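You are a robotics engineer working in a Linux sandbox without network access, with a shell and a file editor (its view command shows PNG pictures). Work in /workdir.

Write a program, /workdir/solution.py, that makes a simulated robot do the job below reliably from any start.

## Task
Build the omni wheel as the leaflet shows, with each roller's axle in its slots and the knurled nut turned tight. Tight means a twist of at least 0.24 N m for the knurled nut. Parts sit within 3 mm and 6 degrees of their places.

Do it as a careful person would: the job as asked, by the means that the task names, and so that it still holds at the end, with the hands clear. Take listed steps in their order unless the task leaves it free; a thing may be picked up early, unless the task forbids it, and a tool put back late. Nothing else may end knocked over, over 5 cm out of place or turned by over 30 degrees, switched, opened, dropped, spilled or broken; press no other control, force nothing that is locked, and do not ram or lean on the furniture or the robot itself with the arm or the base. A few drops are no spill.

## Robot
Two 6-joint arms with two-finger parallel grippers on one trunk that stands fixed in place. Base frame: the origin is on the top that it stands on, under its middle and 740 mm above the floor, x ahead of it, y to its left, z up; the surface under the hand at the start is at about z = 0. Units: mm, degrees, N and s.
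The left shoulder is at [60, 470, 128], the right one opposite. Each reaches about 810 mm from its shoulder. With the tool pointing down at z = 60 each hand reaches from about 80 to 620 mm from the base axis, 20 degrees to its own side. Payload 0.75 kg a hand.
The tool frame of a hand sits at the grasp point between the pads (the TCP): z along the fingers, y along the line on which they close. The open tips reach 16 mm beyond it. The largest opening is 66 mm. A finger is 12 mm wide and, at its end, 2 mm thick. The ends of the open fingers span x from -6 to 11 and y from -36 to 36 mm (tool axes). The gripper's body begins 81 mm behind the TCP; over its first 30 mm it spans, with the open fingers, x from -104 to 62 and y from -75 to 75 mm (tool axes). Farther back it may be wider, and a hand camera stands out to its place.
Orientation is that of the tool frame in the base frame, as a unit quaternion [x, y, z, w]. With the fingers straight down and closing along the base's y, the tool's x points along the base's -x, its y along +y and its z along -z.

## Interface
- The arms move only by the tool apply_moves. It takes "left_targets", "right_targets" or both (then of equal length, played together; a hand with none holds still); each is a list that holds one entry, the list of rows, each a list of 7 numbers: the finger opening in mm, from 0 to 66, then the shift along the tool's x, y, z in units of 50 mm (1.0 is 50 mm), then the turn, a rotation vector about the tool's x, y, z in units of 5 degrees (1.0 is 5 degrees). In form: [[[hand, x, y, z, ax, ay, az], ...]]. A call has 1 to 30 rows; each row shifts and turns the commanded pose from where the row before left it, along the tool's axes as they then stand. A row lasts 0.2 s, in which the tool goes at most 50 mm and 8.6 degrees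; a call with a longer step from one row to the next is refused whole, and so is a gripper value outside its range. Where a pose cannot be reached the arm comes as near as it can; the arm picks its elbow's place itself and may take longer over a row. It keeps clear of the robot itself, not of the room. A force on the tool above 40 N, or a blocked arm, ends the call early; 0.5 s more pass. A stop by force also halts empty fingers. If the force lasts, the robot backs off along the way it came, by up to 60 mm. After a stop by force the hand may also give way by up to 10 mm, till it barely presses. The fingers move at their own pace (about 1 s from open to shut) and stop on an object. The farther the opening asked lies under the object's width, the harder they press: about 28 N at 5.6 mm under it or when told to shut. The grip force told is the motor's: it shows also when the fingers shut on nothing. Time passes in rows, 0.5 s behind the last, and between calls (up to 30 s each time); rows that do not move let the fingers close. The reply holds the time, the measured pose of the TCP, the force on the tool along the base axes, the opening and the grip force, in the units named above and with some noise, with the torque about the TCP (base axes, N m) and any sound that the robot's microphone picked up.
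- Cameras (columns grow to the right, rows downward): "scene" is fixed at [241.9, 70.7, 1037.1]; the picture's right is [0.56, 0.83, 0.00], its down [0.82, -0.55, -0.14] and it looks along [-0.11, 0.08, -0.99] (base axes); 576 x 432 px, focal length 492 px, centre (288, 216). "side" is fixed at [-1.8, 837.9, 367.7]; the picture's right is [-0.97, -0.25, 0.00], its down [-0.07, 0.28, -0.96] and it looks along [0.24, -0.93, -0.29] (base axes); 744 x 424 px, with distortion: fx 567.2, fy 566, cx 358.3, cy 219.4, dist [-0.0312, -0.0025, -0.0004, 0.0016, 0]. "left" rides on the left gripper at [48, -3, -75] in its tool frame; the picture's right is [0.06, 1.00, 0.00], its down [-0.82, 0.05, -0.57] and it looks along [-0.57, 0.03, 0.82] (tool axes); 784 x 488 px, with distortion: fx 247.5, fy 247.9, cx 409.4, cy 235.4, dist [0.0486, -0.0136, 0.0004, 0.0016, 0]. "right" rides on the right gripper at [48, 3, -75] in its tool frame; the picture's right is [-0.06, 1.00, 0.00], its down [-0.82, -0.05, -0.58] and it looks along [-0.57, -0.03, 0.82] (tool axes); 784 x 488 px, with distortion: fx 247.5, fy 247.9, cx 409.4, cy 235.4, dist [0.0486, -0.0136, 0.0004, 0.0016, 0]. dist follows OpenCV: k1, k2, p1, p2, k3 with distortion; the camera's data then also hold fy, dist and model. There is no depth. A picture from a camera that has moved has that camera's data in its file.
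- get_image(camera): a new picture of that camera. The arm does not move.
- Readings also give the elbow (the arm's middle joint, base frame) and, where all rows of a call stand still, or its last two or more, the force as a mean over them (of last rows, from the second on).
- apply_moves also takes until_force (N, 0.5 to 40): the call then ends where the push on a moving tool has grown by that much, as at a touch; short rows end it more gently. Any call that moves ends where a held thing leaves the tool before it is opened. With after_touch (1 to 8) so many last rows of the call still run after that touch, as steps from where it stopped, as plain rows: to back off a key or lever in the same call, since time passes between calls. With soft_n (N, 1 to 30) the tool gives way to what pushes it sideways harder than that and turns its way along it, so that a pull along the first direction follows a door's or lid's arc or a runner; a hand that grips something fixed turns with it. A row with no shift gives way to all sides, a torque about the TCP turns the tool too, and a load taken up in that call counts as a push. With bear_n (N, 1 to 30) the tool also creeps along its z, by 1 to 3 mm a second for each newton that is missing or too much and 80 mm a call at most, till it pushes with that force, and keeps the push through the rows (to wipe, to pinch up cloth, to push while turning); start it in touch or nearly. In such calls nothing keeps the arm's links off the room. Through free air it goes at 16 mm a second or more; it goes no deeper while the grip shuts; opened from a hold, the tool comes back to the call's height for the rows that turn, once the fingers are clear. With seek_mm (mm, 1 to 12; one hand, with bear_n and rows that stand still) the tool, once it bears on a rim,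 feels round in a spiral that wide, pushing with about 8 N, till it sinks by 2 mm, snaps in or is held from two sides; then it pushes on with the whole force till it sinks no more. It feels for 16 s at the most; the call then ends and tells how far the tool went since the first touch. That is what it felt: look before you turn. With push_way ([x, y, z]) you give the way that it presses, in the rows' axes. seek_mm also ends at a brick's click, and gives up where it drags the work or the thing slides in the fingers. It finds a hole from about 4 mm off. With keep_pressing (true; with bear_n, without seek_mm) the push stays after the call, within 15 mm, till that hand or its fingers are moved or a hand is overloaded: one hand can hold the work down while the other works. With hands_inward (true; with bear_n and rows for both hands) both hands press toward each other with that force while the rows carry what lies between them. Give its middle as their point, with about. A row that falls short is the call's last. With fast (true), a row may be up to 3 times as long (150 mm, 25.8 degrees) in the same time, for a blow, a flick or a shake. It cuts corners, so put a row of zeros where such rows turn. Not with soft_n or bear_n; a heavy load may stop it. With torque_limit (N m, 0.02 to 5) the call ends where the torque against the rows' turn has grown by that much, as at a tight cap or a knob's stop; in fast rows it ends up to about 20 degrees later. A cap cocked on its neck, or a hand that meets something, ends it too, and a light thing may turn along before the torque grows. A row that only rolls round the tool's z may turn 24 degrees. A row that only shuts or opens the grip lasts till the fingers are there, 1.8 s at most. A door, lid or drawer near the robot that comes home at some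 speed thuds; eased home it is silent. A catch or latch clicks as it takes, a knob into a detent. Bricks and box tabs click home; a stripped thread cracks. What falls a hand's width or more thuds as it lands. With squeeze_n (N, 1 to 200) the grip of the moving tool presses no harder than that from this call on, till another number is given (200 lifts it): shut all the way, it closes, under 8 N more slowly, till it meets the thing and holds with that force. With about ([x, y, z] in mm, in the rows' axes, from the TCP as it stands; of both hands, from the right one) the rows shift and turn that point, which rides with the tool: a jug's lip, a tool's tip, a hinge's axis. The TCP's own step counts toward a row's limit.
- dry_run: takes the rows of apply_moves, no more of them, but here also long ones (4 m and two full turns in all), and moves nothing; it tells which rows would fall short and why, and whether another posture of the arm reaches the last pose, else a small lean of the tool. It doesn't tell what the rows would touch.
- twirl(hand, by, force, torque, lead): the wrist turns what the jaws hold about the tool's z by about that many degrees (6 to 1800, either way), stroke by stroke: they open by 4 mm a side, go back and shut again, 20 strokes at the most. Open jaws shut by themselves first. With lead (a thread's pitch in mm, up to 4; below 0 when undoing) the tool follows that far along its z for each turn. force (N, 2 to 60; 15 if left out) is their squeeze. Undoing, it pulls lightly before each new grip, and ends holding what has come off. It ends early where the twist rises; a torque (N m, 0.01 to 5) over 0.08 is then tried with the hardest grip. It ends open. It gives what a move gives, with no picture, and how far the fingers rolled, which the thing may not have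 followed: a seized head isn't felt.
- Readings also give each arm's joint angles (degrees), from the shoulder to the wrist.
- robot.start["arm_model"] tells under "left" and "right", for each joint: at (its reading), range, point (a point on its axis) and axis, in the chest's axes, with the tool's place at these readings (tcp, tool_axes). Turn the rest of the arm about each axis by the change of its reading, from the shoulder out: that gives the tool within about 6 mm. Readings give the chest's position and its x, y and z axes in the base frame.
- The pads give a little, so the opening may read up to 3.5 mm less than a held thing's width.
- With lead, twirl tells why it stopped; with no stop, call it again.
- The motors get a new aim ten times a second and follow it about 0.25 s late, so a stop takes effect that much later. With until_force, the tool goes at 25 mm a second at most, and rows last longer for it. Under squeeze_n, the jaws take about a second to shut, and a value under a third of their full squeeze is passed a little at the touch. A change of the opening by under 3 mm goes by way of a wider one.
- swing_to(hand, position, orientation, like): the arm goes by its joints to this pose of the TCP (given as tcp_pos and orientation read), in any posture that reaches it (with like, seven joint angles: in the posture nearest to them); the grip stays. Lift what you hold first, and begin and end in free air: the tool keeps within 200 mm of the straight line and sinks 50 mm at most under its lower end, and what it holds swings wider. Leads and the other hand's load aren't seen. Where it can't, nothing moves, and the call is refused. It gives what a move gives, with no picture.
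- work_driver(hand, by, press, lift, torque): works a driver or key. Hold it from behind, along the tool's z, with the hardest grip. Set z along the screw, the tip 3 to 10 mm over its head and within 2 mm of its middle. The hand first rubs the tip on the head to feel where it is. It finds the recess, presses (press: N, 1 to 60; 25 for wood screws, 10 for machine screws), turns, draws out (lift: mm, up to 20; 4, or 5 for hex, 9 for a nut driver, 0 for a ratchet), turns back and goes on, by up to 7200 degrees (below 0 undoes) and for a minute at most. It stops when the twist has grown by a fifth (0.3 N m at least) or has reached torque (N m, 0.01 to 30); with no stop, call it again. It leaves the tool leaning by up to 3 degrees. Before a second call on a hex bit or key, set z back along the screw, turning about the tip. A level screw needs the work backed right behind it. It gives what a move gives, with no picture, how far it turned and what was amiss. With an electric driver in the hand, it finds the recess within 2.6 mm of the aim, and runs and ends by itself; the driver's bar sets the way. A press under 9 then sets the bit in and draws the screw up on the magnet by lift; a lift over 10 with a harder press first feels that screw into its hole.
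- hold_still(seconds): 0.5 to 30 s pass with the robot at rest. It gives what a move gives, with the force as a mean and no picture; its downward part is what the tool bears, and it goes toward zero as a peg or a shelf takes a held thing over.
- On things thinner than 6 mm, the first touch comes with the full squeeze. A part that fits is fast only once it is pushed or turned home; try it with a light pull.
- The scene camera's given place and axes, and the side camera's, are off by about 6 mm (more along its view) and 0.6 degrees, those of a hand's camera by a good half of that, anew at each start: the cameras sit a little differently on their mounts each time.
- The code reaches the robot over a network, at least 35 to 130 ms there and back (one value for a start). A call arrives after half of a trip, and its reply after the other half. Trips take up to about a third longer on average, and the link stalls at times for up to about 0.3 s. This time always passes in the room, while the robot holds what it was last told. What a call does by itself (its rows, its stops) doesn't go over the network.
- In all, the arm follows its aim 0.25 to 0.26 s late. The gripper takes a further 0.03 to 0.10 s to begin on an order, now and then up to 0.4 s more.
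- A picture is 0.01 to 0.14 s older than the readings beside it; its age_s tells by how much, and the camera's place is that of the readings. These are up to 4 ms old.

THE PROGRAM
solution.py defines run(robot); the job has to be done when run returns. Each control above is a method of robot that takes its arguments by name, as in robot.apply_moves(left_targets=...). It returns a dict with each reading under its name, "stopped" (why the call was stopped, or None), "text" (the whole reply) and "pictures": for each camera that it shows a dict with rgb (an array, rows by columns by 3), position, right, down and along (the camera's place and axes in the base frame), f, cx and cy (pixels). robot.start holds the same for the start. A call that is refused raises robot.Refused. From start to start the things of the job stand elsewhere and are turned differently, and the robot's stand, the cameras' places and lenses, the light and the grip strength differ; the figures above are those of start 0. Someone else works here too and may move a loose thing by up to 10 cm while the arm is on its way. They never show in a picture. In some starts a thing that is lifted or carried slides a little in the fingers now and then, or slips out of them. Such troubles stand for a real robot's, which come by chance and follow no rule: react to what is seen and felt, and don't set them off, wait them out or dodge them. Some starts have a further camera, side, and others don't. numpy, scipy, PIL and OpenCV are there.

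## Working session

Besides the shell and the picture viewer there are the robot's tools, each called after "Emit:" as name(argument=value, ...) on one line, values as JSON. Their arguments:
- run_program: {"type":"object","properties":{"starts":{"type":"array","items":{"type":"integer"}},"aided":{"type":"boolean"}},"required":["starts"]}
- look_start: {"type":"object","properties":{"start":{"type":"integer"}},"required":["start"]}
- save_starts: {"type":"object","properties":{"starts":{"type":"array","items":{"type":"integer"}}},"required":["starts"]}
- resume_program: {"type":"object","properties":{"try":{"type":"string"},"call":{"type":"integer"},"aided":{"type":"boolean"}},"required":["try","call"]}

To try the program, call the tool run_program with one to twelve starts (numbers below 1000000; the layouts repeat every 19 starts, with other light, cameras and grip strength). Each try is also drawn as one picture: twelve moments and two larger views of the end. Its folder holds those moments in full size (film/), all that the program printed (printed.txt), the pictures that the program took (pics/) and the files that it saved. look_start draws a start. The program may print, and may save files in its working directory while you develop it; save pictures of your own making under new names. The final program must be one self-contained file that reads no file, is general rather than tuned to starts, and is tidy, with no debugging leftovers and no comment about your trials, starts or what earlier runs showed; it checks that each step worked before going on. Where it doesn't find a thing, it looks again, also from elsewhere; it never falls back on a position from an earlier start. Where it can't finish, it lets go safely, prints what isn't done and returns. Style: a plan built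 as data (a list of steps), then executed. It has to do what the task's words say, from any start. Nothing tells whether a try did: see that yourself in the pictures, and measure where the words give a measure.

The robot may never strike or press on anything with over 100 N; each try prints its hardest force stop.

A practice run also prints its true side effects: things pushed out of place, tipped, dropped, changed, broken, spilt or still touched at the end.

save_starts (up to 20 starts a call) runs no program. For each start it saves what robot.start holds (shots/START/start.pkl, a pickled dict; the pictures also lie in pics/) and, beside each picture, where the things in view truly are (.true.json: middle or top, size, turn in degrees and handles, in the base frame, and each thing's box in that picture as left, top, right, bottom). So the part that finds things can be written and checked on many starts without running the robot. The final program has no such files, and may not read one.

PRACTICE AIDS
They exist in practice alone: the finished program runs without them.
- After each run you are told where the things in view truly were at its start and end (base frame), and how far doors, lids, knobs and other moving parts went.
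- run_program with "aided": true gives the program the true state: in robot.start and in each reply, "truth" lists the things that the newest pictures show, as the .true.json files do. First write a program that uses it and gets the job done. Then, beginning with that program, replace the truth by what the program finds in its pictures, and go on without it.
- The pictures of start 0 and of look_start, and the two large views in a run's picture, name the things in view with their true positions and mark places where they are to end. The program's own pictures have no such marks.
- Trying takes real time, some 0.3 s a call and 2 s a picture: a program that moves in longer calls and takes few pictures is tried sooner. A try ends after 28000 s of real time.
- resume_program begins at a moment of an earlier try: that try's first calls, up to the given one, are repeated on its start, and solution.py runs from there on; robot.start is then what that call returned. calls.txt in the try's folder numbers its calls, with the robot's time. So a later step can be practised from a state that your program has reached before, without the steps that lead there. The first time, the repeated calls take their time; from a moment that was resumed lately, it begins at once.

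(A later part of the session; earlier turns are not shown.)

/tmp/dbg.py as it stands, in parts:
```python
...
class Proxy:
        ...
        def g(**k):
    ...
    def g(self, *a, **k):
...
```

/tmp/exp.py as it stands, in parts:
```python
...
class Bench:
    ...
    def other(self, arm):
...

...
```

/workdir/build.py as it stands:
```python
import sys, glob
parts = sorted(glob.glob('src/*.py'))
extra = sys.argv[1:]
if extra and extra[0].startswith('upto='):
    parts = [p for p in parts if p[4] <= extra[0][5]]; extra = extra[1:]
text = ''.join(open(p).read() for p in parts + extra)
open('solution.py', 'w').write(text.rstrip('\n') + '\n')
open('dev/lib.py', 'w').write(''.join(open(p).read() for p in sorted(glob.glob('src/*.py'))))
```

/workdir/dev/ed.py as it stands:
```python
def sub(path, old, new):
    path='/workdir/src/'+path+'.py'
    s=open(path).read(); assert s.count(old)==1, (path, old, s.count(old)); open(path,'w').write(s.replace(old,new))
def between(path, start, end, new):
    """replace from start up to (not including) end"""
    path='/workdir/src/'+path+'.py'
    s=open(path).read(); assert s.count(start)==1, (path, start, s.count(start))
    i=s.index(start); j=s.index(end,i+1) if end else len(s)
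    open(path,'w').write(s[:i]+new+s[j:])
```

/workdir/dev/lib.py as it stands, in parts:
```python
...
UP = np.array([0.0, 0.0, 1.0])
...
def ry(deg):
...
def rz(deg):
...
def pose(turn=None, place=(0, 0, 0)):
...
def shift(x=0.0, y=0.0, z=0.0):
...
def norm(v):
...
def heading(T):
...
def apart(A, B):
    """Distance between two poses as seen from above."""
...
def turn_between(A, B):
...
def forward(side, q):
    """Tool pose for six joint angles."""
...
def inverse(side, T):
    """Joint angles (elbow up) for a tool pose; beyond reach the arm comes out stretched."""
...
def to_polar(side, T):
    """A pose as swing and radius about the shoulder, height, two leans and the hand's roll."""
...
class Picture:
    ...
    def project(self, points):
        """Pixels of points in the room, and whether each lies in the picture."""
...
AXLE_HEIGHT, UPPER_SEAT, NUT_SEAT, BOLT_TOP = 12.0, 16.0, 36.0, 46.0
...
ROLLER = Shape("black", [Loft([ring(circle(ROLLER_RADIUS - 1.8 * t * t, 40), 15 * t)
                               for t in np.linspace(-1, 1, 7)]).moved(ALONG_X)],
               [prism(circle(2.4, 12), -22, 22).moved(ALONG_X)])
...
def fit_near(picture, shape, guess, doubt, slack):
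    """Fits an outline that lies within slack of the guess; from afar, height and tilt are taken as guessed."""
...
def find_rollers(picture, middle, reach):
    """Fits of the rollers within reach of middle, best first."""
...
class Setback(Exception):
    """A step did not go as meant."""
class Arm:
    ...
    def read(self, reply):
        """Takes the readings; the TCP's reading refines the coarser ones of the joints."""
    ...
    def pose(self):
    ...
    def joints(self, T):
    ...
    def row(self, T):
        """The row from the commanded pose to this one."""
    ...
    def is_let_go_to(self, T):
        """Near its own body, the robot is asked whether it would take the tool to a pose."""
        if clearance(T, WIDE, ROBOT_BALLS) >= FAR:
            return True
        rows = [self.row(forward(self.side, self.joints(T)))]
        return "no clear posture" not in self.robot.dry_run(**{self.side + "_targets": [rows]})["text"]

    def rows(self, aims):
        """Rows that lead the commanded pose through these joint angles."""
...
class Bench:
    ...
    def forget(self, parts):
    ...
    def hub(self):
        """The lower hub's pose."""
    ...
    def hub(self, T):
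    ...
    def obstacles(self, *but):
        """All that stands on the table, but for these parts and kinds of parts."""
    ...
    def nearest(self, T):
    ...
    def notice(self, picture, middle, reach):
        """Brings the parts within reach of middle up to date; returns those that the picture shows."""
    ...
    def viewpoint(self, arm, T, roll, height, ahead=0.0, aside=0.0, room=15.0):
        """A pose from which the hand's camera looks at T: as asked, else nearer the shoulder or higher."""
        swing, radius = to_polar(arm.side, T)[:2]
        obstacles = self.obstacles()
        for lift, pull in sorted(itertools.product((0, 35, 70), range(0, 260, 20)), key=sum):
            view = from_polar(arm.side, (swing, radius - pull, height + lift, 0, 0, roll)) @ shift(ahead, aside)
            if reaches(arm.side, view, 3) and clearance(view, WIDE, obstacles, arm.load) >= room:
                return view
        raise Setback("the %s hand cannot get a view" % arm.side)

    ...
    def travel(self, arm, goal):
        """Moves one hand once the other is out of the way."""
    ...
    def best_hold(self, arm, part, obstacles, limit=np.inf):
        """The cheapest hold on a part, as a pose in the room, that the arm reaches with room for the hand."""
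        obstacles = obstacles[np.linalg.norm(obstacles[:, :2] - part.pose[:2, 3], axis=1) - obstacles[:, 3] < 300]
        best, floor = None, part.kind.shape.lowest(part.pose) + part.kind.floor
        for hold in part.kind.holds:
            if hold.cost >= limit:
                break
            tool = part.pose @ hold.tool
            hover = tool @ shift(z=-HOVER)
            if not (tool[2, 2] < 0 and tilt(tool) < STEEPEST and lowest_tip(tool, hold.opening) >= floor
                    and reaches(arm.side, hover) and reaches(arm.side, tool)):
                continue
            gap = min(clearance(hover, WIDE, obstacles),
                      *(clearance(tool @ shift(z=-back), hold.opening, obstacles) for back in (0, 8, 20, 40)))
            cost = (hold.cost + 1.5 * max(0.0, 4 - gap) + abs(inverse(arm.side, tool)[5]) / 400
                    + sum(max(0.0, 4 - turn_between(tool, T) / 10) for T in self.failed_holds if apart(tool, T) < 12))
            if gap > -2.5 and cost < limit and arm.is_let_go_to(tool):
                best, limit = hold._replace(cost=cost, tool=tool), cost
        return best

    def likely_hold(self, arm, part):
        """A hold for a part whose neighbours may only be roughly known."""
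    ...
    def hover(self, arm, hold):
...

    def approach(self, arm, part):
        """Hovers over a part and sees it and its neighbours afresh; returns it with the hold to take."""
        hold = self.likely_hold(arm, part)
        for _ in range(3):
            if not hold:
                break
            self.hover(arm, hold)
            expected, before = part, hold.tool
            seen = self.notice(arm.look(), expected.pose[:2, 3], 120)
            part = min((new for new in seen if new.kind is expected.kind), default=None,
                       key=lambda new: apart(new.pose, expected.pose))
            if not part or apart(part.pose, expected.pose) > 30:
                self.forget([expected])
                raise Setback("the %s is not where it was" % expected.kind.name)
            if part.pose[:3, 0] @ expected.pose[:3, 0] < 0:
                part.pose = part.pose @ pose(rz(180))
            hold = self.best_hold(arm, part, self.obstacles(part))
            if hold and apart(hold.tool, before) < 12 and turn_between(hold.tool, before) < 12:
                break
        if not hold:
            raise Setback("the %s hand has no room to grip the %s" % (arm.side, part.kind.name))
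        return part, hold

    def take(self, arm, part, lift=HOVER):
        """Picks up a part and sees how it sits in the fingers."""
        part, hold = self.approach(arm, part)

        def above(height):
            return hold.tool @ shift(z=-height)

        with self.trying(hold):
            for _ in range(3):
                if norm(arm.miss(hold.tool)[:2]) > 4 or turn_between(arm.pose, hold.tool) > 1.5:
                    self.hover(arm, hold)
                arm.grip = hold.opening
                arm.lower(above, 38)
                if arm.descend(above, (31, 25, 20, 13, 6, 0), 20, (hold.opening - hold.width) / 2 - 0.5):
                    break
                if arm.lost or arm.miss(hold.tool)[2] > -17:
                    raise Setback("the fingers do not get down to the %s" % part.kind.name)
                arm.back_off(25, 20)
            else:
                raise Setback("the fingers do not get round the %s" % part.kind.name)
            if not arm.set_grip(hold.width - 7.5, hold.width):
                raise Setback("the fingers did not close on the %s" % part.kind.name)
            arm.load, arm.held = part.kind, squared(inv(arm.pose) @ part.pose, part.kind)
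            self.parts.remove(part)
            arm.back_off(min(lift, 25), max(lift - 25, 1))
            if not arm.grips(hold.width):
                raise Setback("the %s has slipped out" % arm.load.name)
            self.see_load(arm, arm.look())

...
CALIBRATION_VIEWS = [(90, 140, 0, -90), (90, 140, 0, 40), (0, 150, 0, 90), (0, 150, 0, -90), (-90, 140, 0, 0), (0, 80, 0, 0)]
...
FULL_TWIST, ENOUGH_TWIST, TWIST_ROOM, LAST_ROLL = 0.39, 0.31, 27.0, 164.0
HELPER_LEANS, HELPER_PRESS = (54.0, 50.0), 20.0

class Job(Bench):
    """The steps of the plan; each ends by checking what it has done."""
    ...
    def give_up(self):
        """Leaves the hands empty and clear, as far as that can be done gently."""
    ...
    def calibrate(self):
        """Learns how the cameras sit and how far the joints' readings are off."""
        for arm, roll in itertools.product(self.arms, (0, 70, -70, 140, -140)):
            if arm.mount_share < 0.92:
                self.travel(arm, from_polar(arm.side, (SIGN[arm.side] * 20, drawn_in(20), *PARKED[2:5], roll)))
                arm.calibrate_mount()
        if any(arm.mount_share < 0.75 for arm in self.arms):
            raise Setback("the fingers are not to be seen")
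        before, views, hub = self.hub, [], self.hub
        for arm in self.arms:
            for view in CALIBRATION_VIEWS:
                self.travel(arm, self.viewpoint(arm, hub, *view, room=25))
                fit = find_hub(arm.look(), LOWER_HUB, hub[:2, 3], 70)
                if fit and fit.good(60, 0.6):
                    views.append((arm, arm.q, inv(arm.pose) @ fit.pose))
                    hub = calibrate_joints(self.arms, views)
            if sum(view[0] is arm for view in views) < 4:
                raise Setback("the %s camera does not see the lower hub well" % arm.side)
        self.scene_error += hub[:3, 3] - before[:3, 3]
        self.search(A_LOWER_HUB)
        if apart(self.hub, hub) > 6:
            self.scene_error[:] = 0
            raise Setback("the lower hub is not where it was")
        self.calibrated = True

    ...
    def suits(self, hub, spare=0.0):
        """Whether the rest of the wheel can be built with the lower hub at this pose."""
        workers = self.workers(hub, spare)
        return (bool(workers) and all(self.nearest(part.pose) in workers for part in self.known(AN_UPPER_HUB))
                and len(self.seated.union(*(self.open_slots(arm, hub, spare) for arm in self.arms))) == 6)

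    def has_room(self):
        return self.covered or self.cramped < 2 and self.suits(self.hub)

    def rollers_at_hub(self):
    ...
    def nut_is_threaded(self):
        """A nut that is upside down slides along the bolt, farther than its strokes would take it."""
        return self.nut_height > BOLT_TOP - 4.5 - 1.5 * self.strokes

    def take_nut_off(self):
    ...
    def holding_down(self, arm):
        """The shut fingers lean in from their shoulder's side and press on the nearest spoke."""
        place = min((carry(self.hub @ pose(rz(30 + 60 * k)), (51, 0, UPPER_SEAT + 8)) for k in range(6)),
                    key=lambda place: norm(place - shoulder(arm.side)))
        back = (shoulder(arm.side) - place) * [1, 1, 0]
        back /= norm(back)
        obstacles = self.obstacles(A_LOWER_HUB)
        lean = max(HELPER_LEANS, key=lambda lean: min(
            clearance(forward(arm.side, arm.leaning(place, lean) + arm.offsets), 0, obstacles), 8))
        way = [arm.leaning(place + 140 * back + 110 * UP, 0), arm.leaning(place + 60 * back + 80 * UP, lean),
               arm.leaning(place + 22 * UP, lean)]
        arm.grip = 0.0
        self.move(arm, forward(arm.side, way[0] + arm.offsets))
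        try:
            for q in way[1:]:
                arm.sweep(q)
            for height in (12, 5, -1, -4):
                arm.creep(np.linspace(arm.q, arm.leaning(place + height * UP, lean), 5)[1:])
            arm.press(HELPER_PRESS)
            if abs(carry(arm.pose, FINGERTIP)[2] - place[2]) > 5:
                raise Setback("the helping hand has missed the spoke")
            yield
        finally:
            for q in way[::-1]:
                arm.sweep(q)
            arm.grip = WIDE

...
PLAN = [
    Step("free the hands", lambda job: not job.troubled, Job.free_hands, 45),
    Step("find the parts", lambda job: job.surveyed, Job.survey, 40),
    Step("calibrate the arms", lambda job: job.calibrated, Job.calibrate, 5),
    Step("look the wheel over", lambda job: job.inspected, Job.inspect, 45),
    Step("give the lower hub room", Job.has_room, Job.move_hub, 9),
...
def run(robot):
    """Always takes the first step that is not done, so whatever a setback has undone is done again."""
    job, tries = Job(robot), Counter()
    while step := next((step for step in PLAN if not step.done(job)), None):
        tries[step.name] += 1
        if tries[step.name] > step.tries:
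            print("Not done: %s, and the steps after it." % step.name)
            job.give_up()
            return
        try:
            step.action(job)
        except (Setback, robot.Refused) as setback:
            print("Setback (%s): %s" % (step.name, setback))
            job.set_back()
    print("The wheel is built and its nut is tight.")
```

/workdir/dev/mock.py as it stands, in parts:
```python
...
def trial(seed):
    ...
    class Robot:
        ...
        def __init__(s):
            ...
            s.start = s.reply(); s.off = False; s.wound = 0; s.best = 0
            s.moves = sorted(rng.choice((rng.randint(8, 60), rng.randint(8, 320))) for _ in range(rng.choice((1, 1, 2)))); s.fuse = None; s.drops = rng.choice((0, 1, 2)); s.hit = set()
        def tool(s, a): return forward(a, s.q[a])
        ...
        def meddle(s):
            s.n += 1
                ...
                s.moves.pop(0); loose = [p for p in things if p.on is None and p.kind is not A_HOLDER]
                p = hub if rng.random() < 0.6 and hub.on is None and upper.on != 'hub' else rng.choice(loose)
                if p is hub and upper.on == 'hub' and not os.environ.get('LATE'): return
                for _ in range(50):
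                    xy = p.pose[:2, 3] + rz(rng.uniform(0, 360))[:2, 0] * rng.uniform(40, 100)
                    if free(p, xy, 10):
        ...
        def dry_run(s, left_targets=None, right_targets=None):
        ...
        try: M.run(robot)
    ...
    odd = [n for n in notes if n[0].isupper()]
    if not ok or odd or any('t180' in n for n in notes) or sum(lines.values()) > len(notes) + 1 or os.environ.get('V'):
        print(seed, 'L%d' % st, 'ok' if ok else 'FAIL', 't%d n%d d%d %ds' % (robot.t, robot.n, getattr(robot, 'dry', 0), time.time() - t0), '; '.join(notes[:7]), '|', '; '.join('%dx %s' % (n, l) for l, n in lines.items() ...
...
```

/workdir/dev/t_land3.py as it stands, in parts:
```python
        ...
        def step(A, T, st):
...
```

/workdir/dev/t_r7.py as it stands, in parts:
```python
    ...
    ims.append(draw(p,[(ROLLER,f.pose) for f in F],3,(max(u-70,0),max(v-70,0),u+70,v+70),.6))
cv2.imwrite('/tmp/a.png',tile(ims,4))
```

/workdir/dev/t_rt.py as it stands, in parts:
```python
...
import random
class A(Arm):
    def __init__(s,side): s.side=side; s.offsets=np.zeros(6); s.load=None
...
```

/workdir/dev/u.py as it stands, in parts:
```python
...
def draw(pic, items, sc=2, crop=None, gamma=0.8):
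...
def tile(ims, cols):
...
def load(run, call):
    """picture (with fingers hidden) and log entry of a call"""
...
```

```bash
cd /workdir && grep -h "would fall short" runs/036_*/trace.txt | sed 's/.*(row [0-9]*: //; s/short by [0-9.]* mm and [0-9.]* degrees//; s/it does with the tool.*/LEAN/' | sort | uniq -c | sort -rn | head -14; for s in 88 91 92 93 94 98; do echo == $s; grep "!! \(add\|start\|test\|run\|tigh\|insp\|move\)\|test drop\|test flip\|STOPPED\|move_hub\|take_nut" runs/036_start$s/trace.txt | cut -c1-110; done
```

```text
    312 the arm would meet the other arm; ; no clear posture reaches the last pose from here; LEAN
    204 the arm would meet the robot's body; ; no clear posture reaches the last pose from here)
    187 the arm would meet the robot's body; ; no clear posture reaches the last pose from here; LEAN
    108 the arm would meet the other arm; ; no clear posture reaches the last pose from here)
     45 joint 6 at its end (1 is at the shoulder); ; no clear posture reaches the last pose from here; LEAN
     33 joint 6 at its end (1 is at the shoulder); ; another posture of the arm reaches the last pose)
     19 the arm would meet the robot's body; ; another posture of the arm reaches the last pose)
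     18 the arm would meet the other arm; ; another posture of the arm reaches the last pose)
     17 joint 6 at its end (1 is at the shoulder); ; no clear posture reaches the last pose from here)
== 88
124   193 move_hub
198   296 TEXT test drop roller at (-50.9 0.8 44.2 h-72.2 t0.3)
324   498 TEXT test drop roller at (-47.1 -5.6 41.0 h-8.2 t0.4)
341   560   !! add_roller the roller is not where it was
354   613   !! add_roller the roller is not where it was
363   647 move_hub
508   873 TEXT test flip
570   978     STOPPED stopped in row 9 (right hand): the held thing left the tool; the commanded pose is now t
570   978   !! start_nut stopped in row 9 (right hand): the held thing left the tool; the commanded pose is no
605  1046 take_nut_off
690  1197     STOPPED stopped in row 2 (left hand): the held thing left the tool; the commanded pose is now th
690  1197   !! start_nut stopped in row 2 (left hand): the held thing left the tool; the commanded pose is now
783  1347       STOPPED stopped in row 11 (left hand): the torque grew by the amount asked; the commanded pose
== 91
161   210 move_hub
322   472 TEXT test drop roller at (-43.0 2.2 47.0 h-18.5 t0.2)
335   520   !! add_roller the roller is not where it was
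346   564   !! add_roller the roller is not where it was
355   597 move_hub
598  1054   !! add_roller the roller is not where it was
696  1233 TEXT test flip
773  1374 take_nut_off
923  1616       STOPPED stopped in row 9 (right hand): the torque grew by the amount asked; the commanded pose
== 92
323   394 TEXT test drop roller at (-21.3 -36.2 38.3 h51.2 t0.7)
339   454   !! add_roller the roller is not where it was
351   504   !! add_roller the roller is not where it was
360   540 move_hub
430   651 TEXT test drop roller at (-32.8 -51.4 38.2 h-117.3 t0.8)
665  1055       STOPPED stopped in row 11 (left hand): the torque grew by the amount asked; the commanded pose
== 93
236   346   !! add_roller the roller is not where it was
298   444 TEXT test drop roller at (-56.1 5.2 49.7 h-32.4 t0.4)
377   596 TEXT test drop roller at (-51.5 -2.3 51.1 h159.6 t0.4)
391   645   !! add_roller the roller is not where it was
493   847 TEXT test flip
573   996 take_nut_off
811  1317       STOPPED stopped in row 10 (right hand): the torque grew by the amount asked; the commanded pos
== 94
476   540 TEXT test flip
479   548   !! start_nut the nut is not where it was
594   734       STOPPED stopped in row 10 (left hand): the torque grew by the amount asked; the commanded pose
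== 98
206   242   !! add_roller the roller is not where it was
297   392 TEXT test drop roller at (20.9 -39.4 42.2 h-120.0 t0.2)
360   525 TEXT test drop roller at (-56.8 -1.7 50.9 h141.0 t0.2)
394   578   !! add_roller the roller is not where it was
434   639   !! add_roller the fingers do not get down to the roller
445   674 move_hub
867  1116       STOPPED stopped in row 10 (left hand): the torque grew by the amount asked; the commanded pose
```

```bash
cd /workdir/dev && cat > t_x.py <<'EOF'
from u import *
ims=[]
for run,calls in (('036_start88',(341,354)),('036_start91',(335,346)),('036_start92',(339,351)),('036_start93',(391,)),('036_start98',(394,))):
    for c in calls:
        p,e=load(run,c); hub=e[7]['hub']
        R=[t for t in e[6] if t['name']=='roller' and norm(np.array(t['centre'][:2])-hub[:2,3])<100]
        t=min(R,key=lambda t:norm(np.array(t['centre'][:2])-e[3][:2,3]))
        at=np.array(t['centre'],float)
        F=[fit_near(p,ROLLER,pose(rz(yaw)@ry(pitch),at),(8,8,6,.01,20,25),5) for yaw,pitch in itertools.product(range(0,360,45),(0,25,55))]
        f=max(F,key=lambda f:f.share)
        G=[g for g in find_rollers(p,at[:2],60) if norm(g.pose[:2,3]-at[:2])<22]
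        print(run,c,at,t['yaw'],t['tilt'],'tool',e[3][:3,3].round(),'best',f.pose[:3,3].round(1),round(heading(f.pose)),round(math.degrees(math.asin(f.pose[2,0]))),f.count,round(f.share,2),[(g.count,round(g.share,2)) for g in G])
        u,v=p.project(at)[0].astype(int); im=draw(p,[(ROLLER,f.pose)],2,(max(u-55,0),max(v-55,0),u+55,v+55),0.6).copy(); cv2.putText(im,str(c),(4,16),0,.55,(255,255,255),1); ims.append(im)
cv2.imwrite('/tmp/a.png',tile(ims,4))
EOF
python3 t_x.py
```

```text
036_start88 341 [191.  29.  12.] 13.0 12 tool [197.  31.  87.] best [191.5  28.6   6.1] -59 -57 27 0.44 []
036_start88 354 [191.  29.  12.] 13.0 12 tool [189.  30.  89.] best [197.8  30.1  28.3] -167 -48 34 0.49 []
036_start91 335 [321. -37.  13.] 23.0 21 tool [323. -36.  93.] best [319.9 -38.   11.5] 24 6 33 0.52 []
036_start91 346 [321. -37.  13.] 23.0 21 tool [323. -36.  92.] best [320.  -38.8  17.3] 20 18 36 0.55 []
036_start92 339 [284. -32.  13.] 86.0 29 tool [283. -29.  89.] best [283.2 -37.2  33.5] 80 -46 33 0.48 []
036_start92 351 [284. -32.  13.] 86.0 29 tool [280. -42.  88.] best [284.3 -35.2  18.9] -96 -53 33 0.52 []
036_start93 391 [211. -39.  18.] -27.0 81 tool [213. -36.  99.] best [211.7 -37.6  17.6] -25 -44 35 0.57 []
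036_start98 394 [108. -13.  11.] 12.0 98 tool [113. -11.  92.] best [109.6 -10.1  19.4] 29 -26 37 0.55 []
```

View /tmp/a.png

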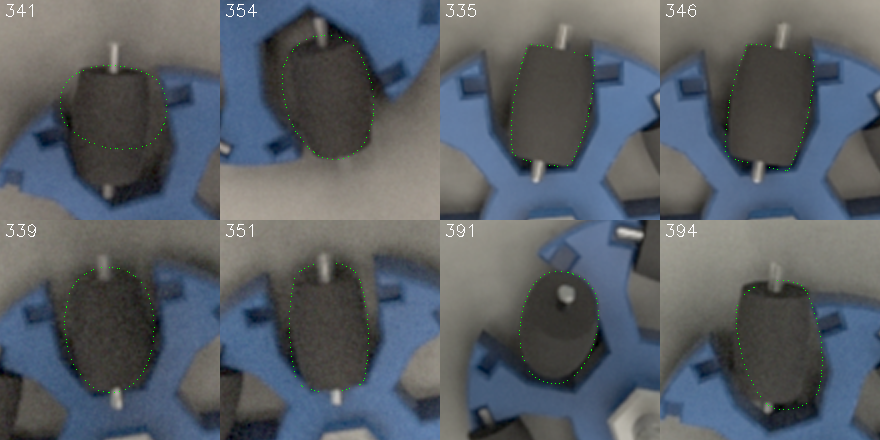

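```bash
cd /workdir && awk '$1>=508 && $1<=730' runs/036_start88/trace.txt | grep -v "nudge\|dry\|fit orange\|fit blue\|lower h\|descend\|approach right\|approach left\|overlook\|search\|survey\|free_hands\|press\|seat " | cut -c1-190 | grep -v "move .* to (270" | head -90
```

```text
508   873 TEXT test flip
508   873 start_nut
508   873   take right nut@(64.6 -264.7 15.0 h0.0 t0.0)
509   878         move right to (64.6 -210.2 67.8 h-90.0 t40.0) miss [ 1.4 -0.1 -1.6] roll -1
510   878         notice [nut@(60.9 -264.2 15.0 h-0.0 t0.0)]
510   878       = [nut@(60.9 -264.2 15.0 h-0.0 t0.0) hold(7.0,(60.9 -253.4 15.7 h-90.0 t40.0),50,34)]
511   880       move right to (60.9 -209.7 67.8 h-90.0 t40.0) miss [1.1 0.4 0.1] roll -0
519   892       set_grip 26.5 -> 32.1
522   897       see_load (7.0 -0.0 8.0 h-90.2 t36.8) pitch -0.1
522   897   lay_aside right [left right]
522   897     put_down right (100.0 -220.0 0.0 h60.1 t0.0)
523   901         move right to (100.0 -220.0 98.2 h-29.8 t41.0) miss [-1.3  0.7 -4.8] roll -75
524   901         see_load (7.1 -0.0 7.9 h-90.2 t36.7) pitch -0.1
529   909         set_grip 44.1 -> 44.1
531   913 start_nut
531   913   take right nut@(100.0 -220.0 19.6 h60.2 t77.7)
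532   917         move right to (45.5 -211.0 81.1 h-35.8 t35.6) miss [ 1.1  2.8 -0. ] roll -57
533   917         notice [nut@(105.0 -221.2 18.1 h-118.9 t89.8)]
534   920         move right to (63.1 -219.9 89.4 h-34.3 t24.7) miss [ 1.5  0.8 -4.6] roll -58
535   920         notice [nut@(105.8 -220.7 17.2 h61.0 t89.8)]
535   920       = [nut@(105.8 -220.7 17.2 h61.0 t89.8) hold(6.1,(92.0 -216.0 26.6 h-34.4 t25.0),50,34)]
543   933       set_grip 26.5 -> 32.8
546   937       see_load (8.4 -0.3 14.8 h-94.8 t72.0) pitch 15.8
546   937   lay_aside right [left right]
546   937     put_down right (100.0 -220.0 0.0 h90.8 t0.0)
547   941         move right to (103.1 -221.3 92.9 h-15.2 t41.0) miss [0.1 3.8 1.3] roll -86
548   941         see_load (8.9 0.0 14.1 h-94.8 t71.9) pitch 15.8
555   951         set_grip 44.1 -> 44.1
557   955 start_nut
557   955   take right nut@(100.0 -220.0 8.2 h88.5 t30.9)
558   959         move right to (56.7 -207.5 82.6 h-48.0 t30.9) miss [0.9 2.  0.1] roll -47
559   959         notice [nut@(100.6 -218.7 0.0 h0.0 t0.0)]
560   964         move right to (100.7 -218.3 87.0 h-105.0 t0.0) miss [ 1.2  0.5 -3.6] roll 6
561   964         notice [nut@(101.5 -218.8 0.0 h-0.0 t0.0)]
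561   964       = [nut@(101.5 -218.8 0.0 h-0.0 t0.0) hold(0.0,(101.7 -218.3 19.0 h-105.0 t0.0),50,34)]
569   976       set_grip 26.5 -> 32.2
570   978     STOPPED stopped in row 9 (right hand): the held thing left the tool; the commanded pose is now the measured one
570   978     !! take stopped in row 9 (right hand): the held thing left the tool; the commanded pose is now the measured one
570   978   !! start_nut stopped in row 9 (right hand): the held thing left the tool; the commanded pose is now the measured one
574   989 inspect
575   995     move left to (306.5 16.2 105.0 h118.5 t0.0) miss [-0.5  0.6  0.4] roll 0
576   995     see_nut None true [([98.0, -222.0, 8.0], 120.0, 180)]
576   995   = {0, 1, 2, 3, 4, 5} True None
576   995 start_nut
576   995   take right nut@(104.5 -221.2 0.0 h-0.0 t0.0)
579  1009         move right to (104.2 -220.8 87.0 h-60.0 t0.0) miss [-0.3  1.4 -1.4] roll -40
580  1009         notice [nut@(101.8 -219.7 0.0 h0.0 t0.0)]
580  1009       = [nut@(101.8 -219.7 0.0 h0.0 t0.0) hold(0.1,(101.6 -219.3 19.0 h-60.0 t0.0),50,34)]
588  1021       set_grip 26.5 -> 32.9
591  1025       see_load (0.6 0.1 17.9 h-60.3 t1.2) pitch 0.3
592  1029     move right to (298.7 27.9 101.9 h34.4 t0.0) miss [-1.4 -0.5 -0.1] roll -150
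593  1029     see_load (0.4 0.1 17.9 h-60.3 t1.0) pitch 0.4
595  1032     see_load (0.3 0.1 17.9 h-60.3 t0.9) pitch 0.5
600  1037   stroke right
602  1044       turn 300 stop False roll 149 twist 0.09 F[-2.9 -6.7  9.5] (296.8 26.7 51.7 h95.3 t1.2) q[64.63 45.44 52.55 0.21 83.88]
604  1046       set_grip 56.0 -> 55.6
605  1046       see_nut 35.7 true [([300.0, 30.0, 44.0], -80.0, 180)]
605  1046 take_nut_off
605  1046   around_nut left 0
609  1060       move left to (305.4 29.3 103.0 h119.1 t0.0) miss [ 1.5  1.1 -0.1] roll 1
610  1060       see_nut 34.6 true [([300.0, 30.0, 44.0], -80.0, 180)]
616  1066       see_nut 35.6 true [([300.0, 30.0, 44.0], -80.0, 180)]
617  1068     set_grip 26.0 -> 32.2
620  1072     see_load (-0.3 -0.1 22.5 h87.7 t1.1) pitch 1.0
620  1072   lay_aside left [left right]
620  1072     put_down left (360.0 120.0 0.0 h1.3 t0.0)
621  1075         move left to (359.7 120.2 90.5 h89.0 t1.1) miss [ 0.3  2.5 -5.6] roll 42
622  1075         see_load (-0.3 -0.4 22.2 h87.7 t1.1) pitch 1.1
627  1083         set_grip 44.2 -> 44.2
629  1087 start_nut
629  1087   take left nut@(360.0 120.0 15.0 h1.3 t0.0)
630  1093         move left to (372.9 172.9 67.8 h-103.7 t40.0) miss [ 1.7 -2.3 -5.2] roll -113
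631  1093         notice [nut@(360.8 119.8 15.0 h0.0 t0.0)]
631  1093       = [nut@(360.8 119.8 15.0 h0.0 t0.0) hold(7.2,(363.5 130.2 15.7 h-105.0 t40.0),50,34)]
639  1106       set_grip 26.5 -> 32.8
642  1110       see_load (6.0 -0.0 7.1 h-101.8 t38.9) pitch -7.5
642  1110   lay_aside left [left right]
642  1110     put_down left (380.0 180.0 0.0 h-30.1 t0.0)
643  1115         move left to (380.2 179.8 96.5 h-111.3 t41.0) miss [-1.4 -0.2  0.1] roll -106
644  1115         see_load (5.9 -0.0 7.4 h-101.8 t38.9) pitch -7.5
649  1122         set_grip 44.8 -> 44.7
651  1126 start_nut
651  1126   take left nut@(380.0 180.0 19.2 h-16.0 t79.9)
652  1130         move left to (380.9 231.8 83.6 h-112.8 t32.3) miss [ 3.5 -5.  -7. ] roll -102
653  1130         notice [holder@(258.2 280.7 0.0 h-0.1 t0.0) nut@(381.5 172.8 16.0 h161.0 t88.8)]
654  1138         move left to (362.9 182.3 92.9 h71.0 t15.0) miss [ 1.5  0.2 -2.2] roll 65
655  1138         notice [holder@(259.3 279.5 0.0 h0.0 t0.0) nut@(381.3 172.9 16.4 h161.1 t88.8)]
655  1138       = [nut@(381.3 172.9 16.4 h-18.9 t88.8) hold(6.1,(379.9 177.9 27.6 h71.1 t15.0),50,34)]
663  1150       set_grip 26.5 -> 32.9
666  1154       see_load (-4.7 -0.0 9.0 h90.1 t88.8) pitch 15.7
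```

```bash
cd /workdir && cat > /tmp/e4.py <<'EOF'
import sys; sys.path.insert(0,'dev')
from ed import *
sub('e_arm','''        rows = [self.row(forward(self.side, self.joints(T)))]
        return "no clear posture" not in self.robot.dry_run(**{self.side + "_targets": [rows]})["text"]
''','''        rows = [self.row(forward(self.side, self.joints(T)))]
        text = self.robot.dry_run(**{self.side + "_targets": [rows]})["text"]
        return "robot's body" not in text or "no clear posture" not in text
''')
sub('f_bench','''abs(inverse(arm.side, tool)[5]) / 400''','''abs(inverse(arm.side, tool)[5] - arm.q[5]) / 400''')
between('f_bench','''    def approach(self, arm, part):''','''    def take(self''','''    def approach(self, arm, part):
        """Hovers over a part and sees it and its neighbours afresh; returns it with the hold to take."""
        hold = self.likely_hold(arm, part)
        for look in range(3):
            if not hold:
                break
            self.hover(arm, hold)
            seen = self.notice(arm.look(), part.pose[:2, 3], 120)
            near = [new for new in seen if new.kind is part.kind and apart(new.pose, part.pose) < 30]
            if near:
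                part = min(near, key=lambda new: apart(new.pose, part.pose))
            elif look == 0:
                self.failed_holds.append(hold.tool)
                self.forget([part])
                raise Setback("the %s is not where it was" % part.kind.name)
            elif part not in self.parts:
                self.parts.append(part)
            before, hold = hold.tool, self.best_hold(arm, part, self.obstacles(part))
            if hold and apart(hold.tool, before) < 12 and turn_between(hold.tool, before) < 12:
                break
        if not hold:
            raise Setback("the %s hand has no room to grip the %s" % (arm.side, part.kind.name))
        return part, hold

''')
sub('f_bench','''as asked, else nearer the shoulder or higher."""''','''as asked, else moved in, out or up."""''')
sub('f_bench','''        for lift, pull in sorted(itertools.product((0, 35, 70), range(0, 260, 20)), key=sum):
''','''        for lift, pull in sorted(itertools.product((0, 35, 70), range(-140, 260, 20)), key=lambda by: by[0] + abs(by[1])):
''')
EOF
python3 /tmp/e4.py && git diff --stat 2>/dev/null; grep -n "rz(180)" src/*.py
```

```text
(no output)
```

```bash
cd /workdir && sed -i "s/class A(Arm):/class A(Arm):\n    q=np.zeros(6)/" dev/t_rt.py && python3 build.py && cat > dev/t_view.py <<'EOF'
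from u import *
class A(Arm):
    q=np.zeros(6)
    def __init__(s,side): s.side=side; s.offsets=np.zeros(6); s.load=None
b=Job.__new__(Job); b.failed_holds=[]; b.bin=[]; b.parts=[]; b.seated=set(); b.covered=False; b.nut_height=None; b.arms=A('left'),A('right')
for lx in (380,520):
    b.leaflet=pose(rz(0),(lx,0,0)); print('leaflet',lx)
    for x in range(60,min(lx-60,470)+1,40):
        row=''
        for y in range(-260,201,40):
            if math.hypot(x,y)<125: row+='   .'; continue
            T=shift(x,y); b.parts=[]; b.hub=T; n=''
            for arm in b.arms:
                k=0
                for v in CALIBRATION_VIEWS:
                    try: b.viewpoint(arm,T,*v,room=25)
                    except Setback: k+=1
                n+=str(k)
            k=0
            for roll in (0,120,-120):
                try: b.viewpoint(b.nearest(T),T,roll,105,-15)
                except Setback: k+=1
            row+=' '+n+str(k)
        print('%3d'%x,row)
EOF
cd dev && python3 t_view.py
```

```text
leaflet 380
 60  300 200 200 200   .   .   .   .   .   . 010 020
100  200 200 200 200 100   .   .   .   . 010 010 020
140  100 100 100 100 000 000 000 000 000 000 010 010
180  100 100 000 000 000 000 000 000 000 000 000 000
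220  100 000 000 000 000 000 000 000 000 000 000 000
260  100 000 000 000 000 000 000 000 000 000 000 000
300  100 000 000 000 000 000 000 000 000 000 000 000
leaflet 520
 60  300 200 200 200   .   .   .   .   .   . 010 020
100  200 200 200 200 100   .   .   .   . 010 010 020
140  100 100 100 100 000 000 000 000 000 000 010 010
180  100 100 000 000 000 000 000 000 000 000 000 000
220  100 000 000 000 000 000 000 000 000 000 000 000
260  100 000 000 000 000 000 000 000 000 000 000 000
300  100 000 000 000 000 000 000 000 000 000 000 000
340  300 100 000 000 000 000 000 000 000 000 000 000
380  400 100 000 000 000 000 000 000 000 000 000 000
420  500 300 000 000 000 000 000 000 000 000 000 000
460  500 400 100 000 000 000 000 000 000 000 000 010
```

```bash
cd /workdir && cat > /tmp/e5.py <<'EOF'
import sys; sys.path.insert(0,'dev')
from ed import *
sub('g_job','''                self.travel(arm, self.viewpoint(arm, hub, *view, room=25))
                fit = find_hub''','''                try:
                    T = self.viewpoint(arm, hub, *view, room=25)
                except Setback:
                    continue
                self.travel(arm, T)
                fit = find_hub''')
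EOF
python3 /tmp/e5.py && python3 build.py && python3 - <<'EOF'
s=open('/workdir/dev/mock.py').read()
a="s.fuse = None; s.drops = rng.choice((0, 1, 2)); s.hit = set()"
s=s.replace(a,a+"\n            if os.environ.get('EARLY'): s.moves = [rng.randint(3, 70), rng.randint(60, 300)]; s.drops = 0")
s=s.replace("* rng.uniform(40, 100)","* rng.uniform(85 if os.environ.get('EARLY') else 40, 100)")
s=s.replace("p = hub if rng.random() < 0.6 and","p = hub if rng.random() < (0.6 if not os.environ.get('EARLY') else .8 if s.moves else 0) and")
s=s.replace("else rng.choice(loose)","else rng.choice([o for o in loose if o is not hub] + [o for o in loose if o in (nut, upper)] * 2 or [hub])")
s=s.replace("any('t180' in n for n in notes) or ","")
open('/workdir/dev/mock.py','w').write(s)
EOF
cd /tmp/mk && (EARLY=1 timeout 570 python3 /workdir/dev/mock.py 1000 1085 > a.txt 2>&1 & EARLY=1 timeout 570 python3 /workdir/dev/mock.py 1085 1170 > b.txt 2>&1; wait; cut -c1-420 a.txt b.txt)
```

```text
1021 L14 FAIL t1180 n657 d10 8s moved lower hub to 292,-225 @120; moved nut to 96,-303 @257 | 1x (lay roller 3 in its slots): the lower hub is not where it was; 1x (start the nut): the nut is not where it was; 8x (tighten the nut): there is no clear way for the left hand; 1x Not done: tighten the nut, and the steps after it.
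1097 L14 FAIL t1152 n630 d10 7s moved lower hub to 366,-197 @29; moved upper hub to 304,-459 @245 | 1x (calibrate the arms): the views of the lower hub do not agree; 8x (tighten the nut): there is no clear way for the left hand; 1x Not done: tighten the nut, and the steps after it.
```

```bash
cd /workdir && cat > /tmp/e6.py <<'EOF'
import sys; sys.path.insert(0,'dev')
from ed import *
sub('g_job','''HELPER_LEANS, HELPER_PRESS = (54.0, 50.0), 20.0''','''HELPER_LEANS, HELPER_PRESS, HELPER_REACH = (54.0, 50.0), 20.0, 690.0''')
sub('g_job','''        workers = self.workers(hub, spare)
        return (bool(workers)''','''        if any(to_polar(arm.side, hub)[1] > HELPER_REACH - 10 * spare for arm in self.arms):
            return False
        workers = self.workers(hub, spare)
        return (bool(workers)''')
sub('g_job','''        back /= norm(back)
''','''        back, start = back / norm(back), max(140, norm(back) - 480)
''')
sub('g_job','place + 140 * back + 110 * UP','place + start * back + 110 * UP')
EOF
python3 /tmp/e6.py && python3 build.py && cd /tmp/mk && for i in 1021 1097; do EARLY=1 V=1 python3 /workdir/dev/mock.py $i $((i+1)) | cut -c1-400; done;  (EARLY=1 timeout 520 python3 /workdir/dev/mock.py 1200 1270 > a.txt 2>&1 & LATE=1 timeout 520 python3 /workdir/dev/mock.py 1300 1370 > b.txt 2>&1; wait; cut -c1-520 a.txt b.txt)
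```

```text
1021 L14 ok t997 n546 d10 7s moved lower hub to 292,-225 @120; moved upper hub to 360,-446 @281 | 1x (lay roller 3 in its slots): the lower hub is not where it was; 1x (put on the upper hub): the upper hub is not where it was
ok 1 of 1
1097 L14 ok t1007 n541 d10 7s moved lower hub to 366,-197 @29; moved upper hub to 304,-459 @190 | 1x (calibrate the arms): the views of the lower hub do not agree
ok 1 of 1
1345 L15 ok t980 n517 d4 7s dropped lower hub at 352,-12 t0 @57; HIT right -5 at 354,-7,51 @58 [('lower hub', [353.0, -13.0])] in run>free_hands>draw_up>back_off>glide>follow>play; moved lower hub to 279,-64 @61; dropped roller at 255,-148 t0 @262 | 
1349 L0 ok t797 n437 d8 5s dropped roller at 98,133 t0 @171; HIT left -10 at 103,136,24 @172 [('roller', [98.0, 133.0])] in run>free_hands>draw_up>back_off>glide>follow>play | 
1355 L6 ok t1013 n516 d5 9s moved lower hub to 250,10 @31; moved lower hub to 203,4 @48 | 4x (calibrate the arms): the views of the lower hub do not agree
```

```bash
cd /workdir && python3 build.py dev/debug.py && cd /tmp/mk && LATE=1 V=1 python3 /workdir/dev/mock.py 1355 1356 /workdir/solution.py | cut -c1-300; grep -v "move \|calibrate_mount" trace.txt | cut -c1-200 | head -60
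```

```text
1355 L6 ok t1013 n516 d5 11s moved lower hub to 250,10 @31; moved lower hub to 203,4 @48 | 4x (calibrate the arms): the views of the lower hub do not agree; 1x (lay roller 5 in its slots): the roller is not to be seen in the fingers; 1x t=1013 calls=521 cpu=12
ok 1 of 1
  0     0 survey
  0     0   search lower hub
  0     0         resume
  3     6         resume
  7    12         notice [holder@(255.0 280.0 0.0 h0.0 t0.0) upper hub@(213.0 -140.0 0.0 h59.0 t0.0) roller@(65.0 237.0 11.5 h-176.0 t0.0) roller@(296.0 183.0 11.5 h156.0 t0.0) roller@(229.0 392.0 11.
  7    12       overlook leaflet (430.5 -64.7 0.0 h10.0 t0.0) bin [422. 475.]
  7    12 calibrate
 32    75   !! calibrate the views of the lower hub do not agree
 32    75 free_hands
 32    75 survey
 32    75   search lower hub
 34    81         notice [holder@(255.0 280.0 0.0 h0.0 t0.0) upper hub@(213.0 -140.0 0.0 h59.0 t0.0) roller@(65.0 237.0 11.5 h-176.0 t0.0) roller@(296.0 183.0 11.5 h156.0 t0.0) roller@(229.0 392.0 11.
 34    81       overlook leaflet (430.5 -64.7 0.0 h10.0 t0.0) bin [422. 475.]
 34    81 calibrate
 51   127   !! calibrate the views of the lower hub do not agree
 51   127 free_hands
 51   127 survey
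 51   127   search lower hub
 53   133         notice [holder@(255.0 280.0 0.0 h0.0 t0.0) upper hub@(213.0 -140.0 0.0 h59.0 t0.0) roller@(65.0 237.0 11.5 h-176.0 t0.0) roller@(296.0 183.0 11.5 h156.0 t0.0) roller@(229.0 392.0 11.
 53   133       overlook leaflet (430.5 -64.7 0.0 h10.0 t0.0) bin [422. 475.]
 53   133 calibrate
 59   150   !! calibrate the views of the lower hub do not agree
 59   150 free_hands
 59   150 survey
 59   150   search lower hub
 61   155         notice [holder@(255.0 280.0 0.0 h0.0 t0.0) upper hub@(213.0 -140.0 0.0 h59.0 t0.0) roller@(65.0 237.0 11.5 h-176.0 t0.0) roller@(296.0 183.0 11.5 h156.0 t0.0) roller@(229.0 392.0 11.
 61   155       overlook leaflet (430.5 -64.7 0.0 h10.0 t0.0) bin [422. 475.]
 61   155 calibrate
 65   166   !! calibrate the views of the lower hub do not agree
 65   166 free_hands
 65   166 survey
 65   166   search lower hub
 67   174         notice [holder@(255.0 280.0 0.0 h0.0 t0.0) upper hub@(213.0 -140.0 0.0 h59.0 t0.0) roller@(65.0 237.0 11.5 h-176.0 t0.0) roller@(296.0 183.0 11.5 h156.0 t0.0) roller@(229.0 392.0 11.
 67   174       overlook leaflet (430.5 -64.7 0.0 h10.0 t0.0) bin [422. 475.]
 67   174 calibrate
 92   238   search lower hub
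 94   245         notice [holder@(255.0 280.0 0.0 h0.0 t0.0) upper hub@(213.0 -140.0 0.0 h59.0 t0.0) roller@(65.0 237.0 11.5 h-176.0 t0.0) roller@(296.0 183.0 11.5 h156.0 t0.0) roller@(229.0 392.0 11.
 94   245       overlook leaflet (430.5 -64.7 0.0 h10.0 t0.0) bin [422. 475.]
 94   245   = [ 0.1  0.1 -0.1 -1.7 -0.2  0.2] [ 0.1 -0.   0.1 -0.  -0.   0.1] scene [-0.5  0.   0. ]
 94   245 inspect
 96   252     seat False [0. 0. 0. 0. 0. 0.] 0 0.00
 96   252     seat False [0. 0. 0. 0. 0. 0.] 0 0.00
 96   252     seat False [0. 0. 0. 0. 0. 0.] 0 0.00
 96   252     seat False [0. 0. 0. 0. 0. 0.] 0 0.00
 96   252     seat False [0. 0. 0. 0. 0. 0.] 0 0.00
 96   252     seat False [0. 0. 0. 0. 0. 0.] 0 0.00
 96   252     notice [lower hub@(203.1 4.1 0.0 h80.3 t0.0)]
 96   252   = set() False None
 96   252 add_roller
 96   252   take left roller@(88.0 153.0 11.5 h-30.0 t0.0)
 96   252     approach left roller@(88.0 153.0 11.5 h-30.0 t0.0)
 98   256         notice [roller@(65.0 237.0 11.5 h-176.0 t0.0) roller@(88.0 153.0 11.5 h-30.0 t0.0)]
 98   256       = [roller@(88.0 153.0 11.5 h-30.0 t0.0) hold(0.0,(90.6 151.5 19.5 h150.0 t0.0),37,23)]
 99   259       lower h38.0 miss [ 0. -0.  0. -0. -0.  0.] F[0 0 0]
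100   261         nudge h31.0 miss [ 0. -0.  0. -0. -0.  0.] F[0 0 0]
101   262         nudge h25.0 miss [ 0. -0.  0. -0. -0.  0.] F[0 0 0]
102   264         nudge h20.0 miss [ 0. -0.  0. -0. -0.  0.] F[0 0 0]
103   265         nudge h13.0 miss [ 0. -0.  0. -0. -0.  0.] F[0 0 0]
104   267         nudge h6.0 miss [ 0. -0.  0. -0. -0.  0.] F[0 0 0]
105   268         nudge h0.0 miss [ 0. -0.  0. -0. -0.  0.] F[0 0 0]
```

```bash
cd /workdir && cat > /tmp/e7.py <<'EOF'
import sys; sys.path.insert(0,'dev')
from ed import *
sub('g_job','''        before, views, hub = self.hub, [], self.hub
        for arm in self.arms:
''','''        before, views, hub = self.hub, [], self.hub
        for arm in self.arms:
            arm.offsets = np.zeros(6)
''')
sub('g_job','''        return self.covered or self.cramped < 2 and self.suits(self.hub)
''','''        return self.covered or self.hub is not None and self.cramped < 2 and self.suits(self.hub)
''')
sub('g_job','''        return self.nut_height > BOLT_TOP - 4.5 - 1.5 * self.strokes
''','''        return self.nut_height and self.nut_height > BOLT_TOP - 4.5 - 1.5 * self.strokes
''')
sub('h_plan','''            print("Not done: %s, and the steps after it." % step.name)
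            job.give_up()
''','''            job.give_up()
            print("Not done: %s." % ", ".join(other.name for other in PLAN if other is step or not other.done(job)))
''')
EOF
python3 /tmp/e7.py && python3 build.py && cat dev/names.py | tail -5; awk 'length>120 {print FILENAME": "FNR": "length}' src/*.py; ls dev; ls shots | tr '\n' ' '
```

```text
sattrs={n.attr for n in ast.walk(t) if isinstance(n,ast.Attribute) and isinstance(n.ctx,ast.Store)}
print('undefined',loaded-stored-set(dir(builtins)))
print('unused',sorted(x for x in stored-loaded-attrs-{None} if not x.startswith('__')), sattrs-attrs)
print('attrs?',sorted(n.attr for n in ast.walk(t) if isinstance(n,ast.Attribute) and isinstance(n.value,ast.Name) and n.value.id in('self','arm','job','Job','picture') and n.attr not in stored|sattrs))
print('long',[i+1 for i,l in enumerate(open('/workdir/solution.py')) if len(l)>125])
src/c_search.py: 83: 121
src/c_search.py: 86: 121
src/c_search.py: 168: 123
src/d_room.py: 38: 123
src/d_room.py: 147: 122
src/e_arm.py: 235: 123
src/f_bench.py: 143: 122
src/f_bench.py: 344: 126
src/f_bench.py: 366: 123
src/g_job.py: 4: 125
src/g_job.py: 86: 124
src/g_job.py: 113: 121
src/g_job.py: 149: 124
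src/g_job.py: 204: 121
src/g_job.py: 339: 122
an10.py
an15.py
an26.py
an28.py
an6.py
an6b.py
an6c.py
an6d.py
an7.py
an8.py
an9.py
base.py
calib_views.pkl
d15.pkl
debug.py
drops.py
ed.py
fing.py
fit_lower.py
fit_roller.py
fit_upper.py
hand.py
hand2.py
hv.py
hv2.py
hv3.py
hv4.py
lay.py
leaf.py
leaf2.py
lib.py
lower.pkl
mock.py
mont.py
names.py
out6.pkl
pole.py
rect.py
scene_fits.pkl
show.py
slots.pkl
sol024.py
stat.py
stress.py
t1.py
t10.py
t11.py
t12.py
t13.py
t14.py
t2.py
t3.py
t4.py
t5.py
t6.py
t7.py
t8.py
t9.py
t_a.py
t_c.py
t_calib.py
t_common.py
t_data.py
t_e.py
t_f.py
t_h.py
t_kp.py
t_l.py
t_land.py
t_land2.py
t_land3.py
t_n1.py
t_n2.py
t_n3.py
t_n4.py
t_n5.py
t_nut.py
t_nut2.py
t_nut3.py
t_r5.py
t_r6.py
t_r7.py
t_roll.py
t_rt.py
t_state.py
t_tol.py
t_top.py
t_v.py
t_view.py
t_walk.py
t_wb.py
t_x.py
tdet.py
tdet2.py
tdet3.py
tnut.py
tplan.py
u.py
upper.pkl
v.png
v1.png
v1.py
v2.py
v3.py
vis0.py
0 1 10 100 101 102 103 104 105 106 107 108 109 11 110 111 112 113 114 115 116 117 118 12 13 14 15 16 17 18 2 3 4 5 6 7 75 8 9 
```

```bash
cd /workdir && for f in src/*.py; do awk 'length>120 {print FILENAME":"FNR":"$0}' $f; done; cat dev/t_wb.py | head -40
```

```text
src/c_search.py:83:    best = max((fit_near(picture, ROLLER, pose(rz(yaw), place), (8, 8, 4, 0.01, 4, 25), 5) for yaw in range(0, 180, 45)),
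src/c_search.py:86:    for yaw, pitch in itertools.product(range(0, 360, 45), (25, 55) if least < 0.87 and norm(place - eye) < 300 else ()):
src/c_search.py:168:            score = sum((sample(ink, uv[:, names == name]) * seen[:, names == name]).sum(1) for name, ink in inked.items())
src/d_room.py:38:LEAFLET_BALLS = placed(balls([(u, v, -8) for u in np.linspace(-204, 204, 18) for v in np.linspace(5, 292, 13)], 20), SHEET)
src/d_room.py:147:                 pose(rz(turn) @ DOWN @ ry(lean) @ rz(roll), (0, 0, middle)) @ shift(*place, depth - TIP), opening, width)
src/e_arm.py:235:            if lag > 14 or behind > 2 and self.push > 14 or height == gate and norm(self.miss(above(height))[:2]) > within:
src/f_bench.py:143:        for lift, pull in sorted(itertools.product((0, 35, 70), range(-140, 260, 20)), key=lambda by: by[0] + abs(by[1])):
src/f_bench.py:344:                          round(cost / PLAIN) - (arm in fitters), self.is_parked(arm), apart(part.pose, self.hub)), arm, part)
src/f_bench.py:366:    """The tool's pose that lays its load at T; if the hand cannot lean so far, the load is set on its edge to tip over."""
src/g_job.py:4:CALIBRATION_VIEWS = [(90, 140, 0, -90), (90, 140, 0, 40), (0, 150, 0, 90), (0, 150, 0, -90), (-90, 140, 0, 0), (0, 80, 0, 0)]
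src/g_job.py:86:        """Sees how far the wheel is built, from further sides while in doubt; an upper hub that lies askew is taken off."""
src/g_job.py:113:        """Checks these slots of the open hub; returns those that are neither empty nor known to hold a seated roller."""
src/g_job.py:149:                       for roll in range(-150, 151, 30) for tip in (40, 85) for T in [self.over_axis(arm, hub, roll, tip)])]
src/g_job.py:204:            fit = fit_near(picture, shape, flat(like(rough.pose, self.hub)), (3, 3, 1, 0.5, 0.5, 3), 3) if rough else fit
src/g_job.py:339:            if sits_straight() and (arm.descend(above, (14, 10, 6.5, 3.5, -0.5), 3.5, 1.1) or arm.miss(above(0))[2] > -2):
from u import *
import collections
def bal(rgb,th):
    smooth=cv2.GaussianBlur(rgb.astype(np.float32),(0,0),.7); px=smooth[::4,::4].reshape(-1,3); level=px.mean(1)
    g=(level>.55*np.percentile(level,90))&(np.ptp(px,axis=1)<th*level)
    return np.median(px[g] if g.any() else px+1,0), g.mean()
rows=[]
for d in sorted(glob.glob('/workdir/runs/0[23]*')+glob.glob('/workdir/shots/*')):
    for cam in ('scene','left','right'):
        F=sorted(glob.glob(f'{d}/pics/*_{cam}.png'))
        for f in F[::max(1,len(F)//12)]:
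            rgb=np.array(Image.open(f).convert('RGB'))
            rows.append((d.split('/')[-1],cam,f,[bal(rgb,t) for t in (.3,.45,.6,.8)]))
pickle.dump(rows,open('/tmp/wb.pkl','wb'))
print(len(rows))
ch=lambda b:np.log(b[0]/b[2])
by=collections.defaultdict(list)
for d,cam,f,B in rows: by[d.split('start')[-1],cam].append([ch(b[0]) for b in B])
for cam in ('scene','left','right'):
    m=np.array([np.median(v,0)[2] for k,v in by.items() if k[1]==cam]); print(cam,len(m),np.sort(m)[[0,1,2,len(m)//2,-5,-4,-3,-2,-1]])
for j,t in enumerate((.3,.45,.6,.8)):
    e=np.concatenate([np.abs(np.array(v)[:,j]-np.median(v,0)[2]) for v in by.values()]); print(t,np.percentile(e,(50,90,99,99.8,100)),(e>.08).sum())
```

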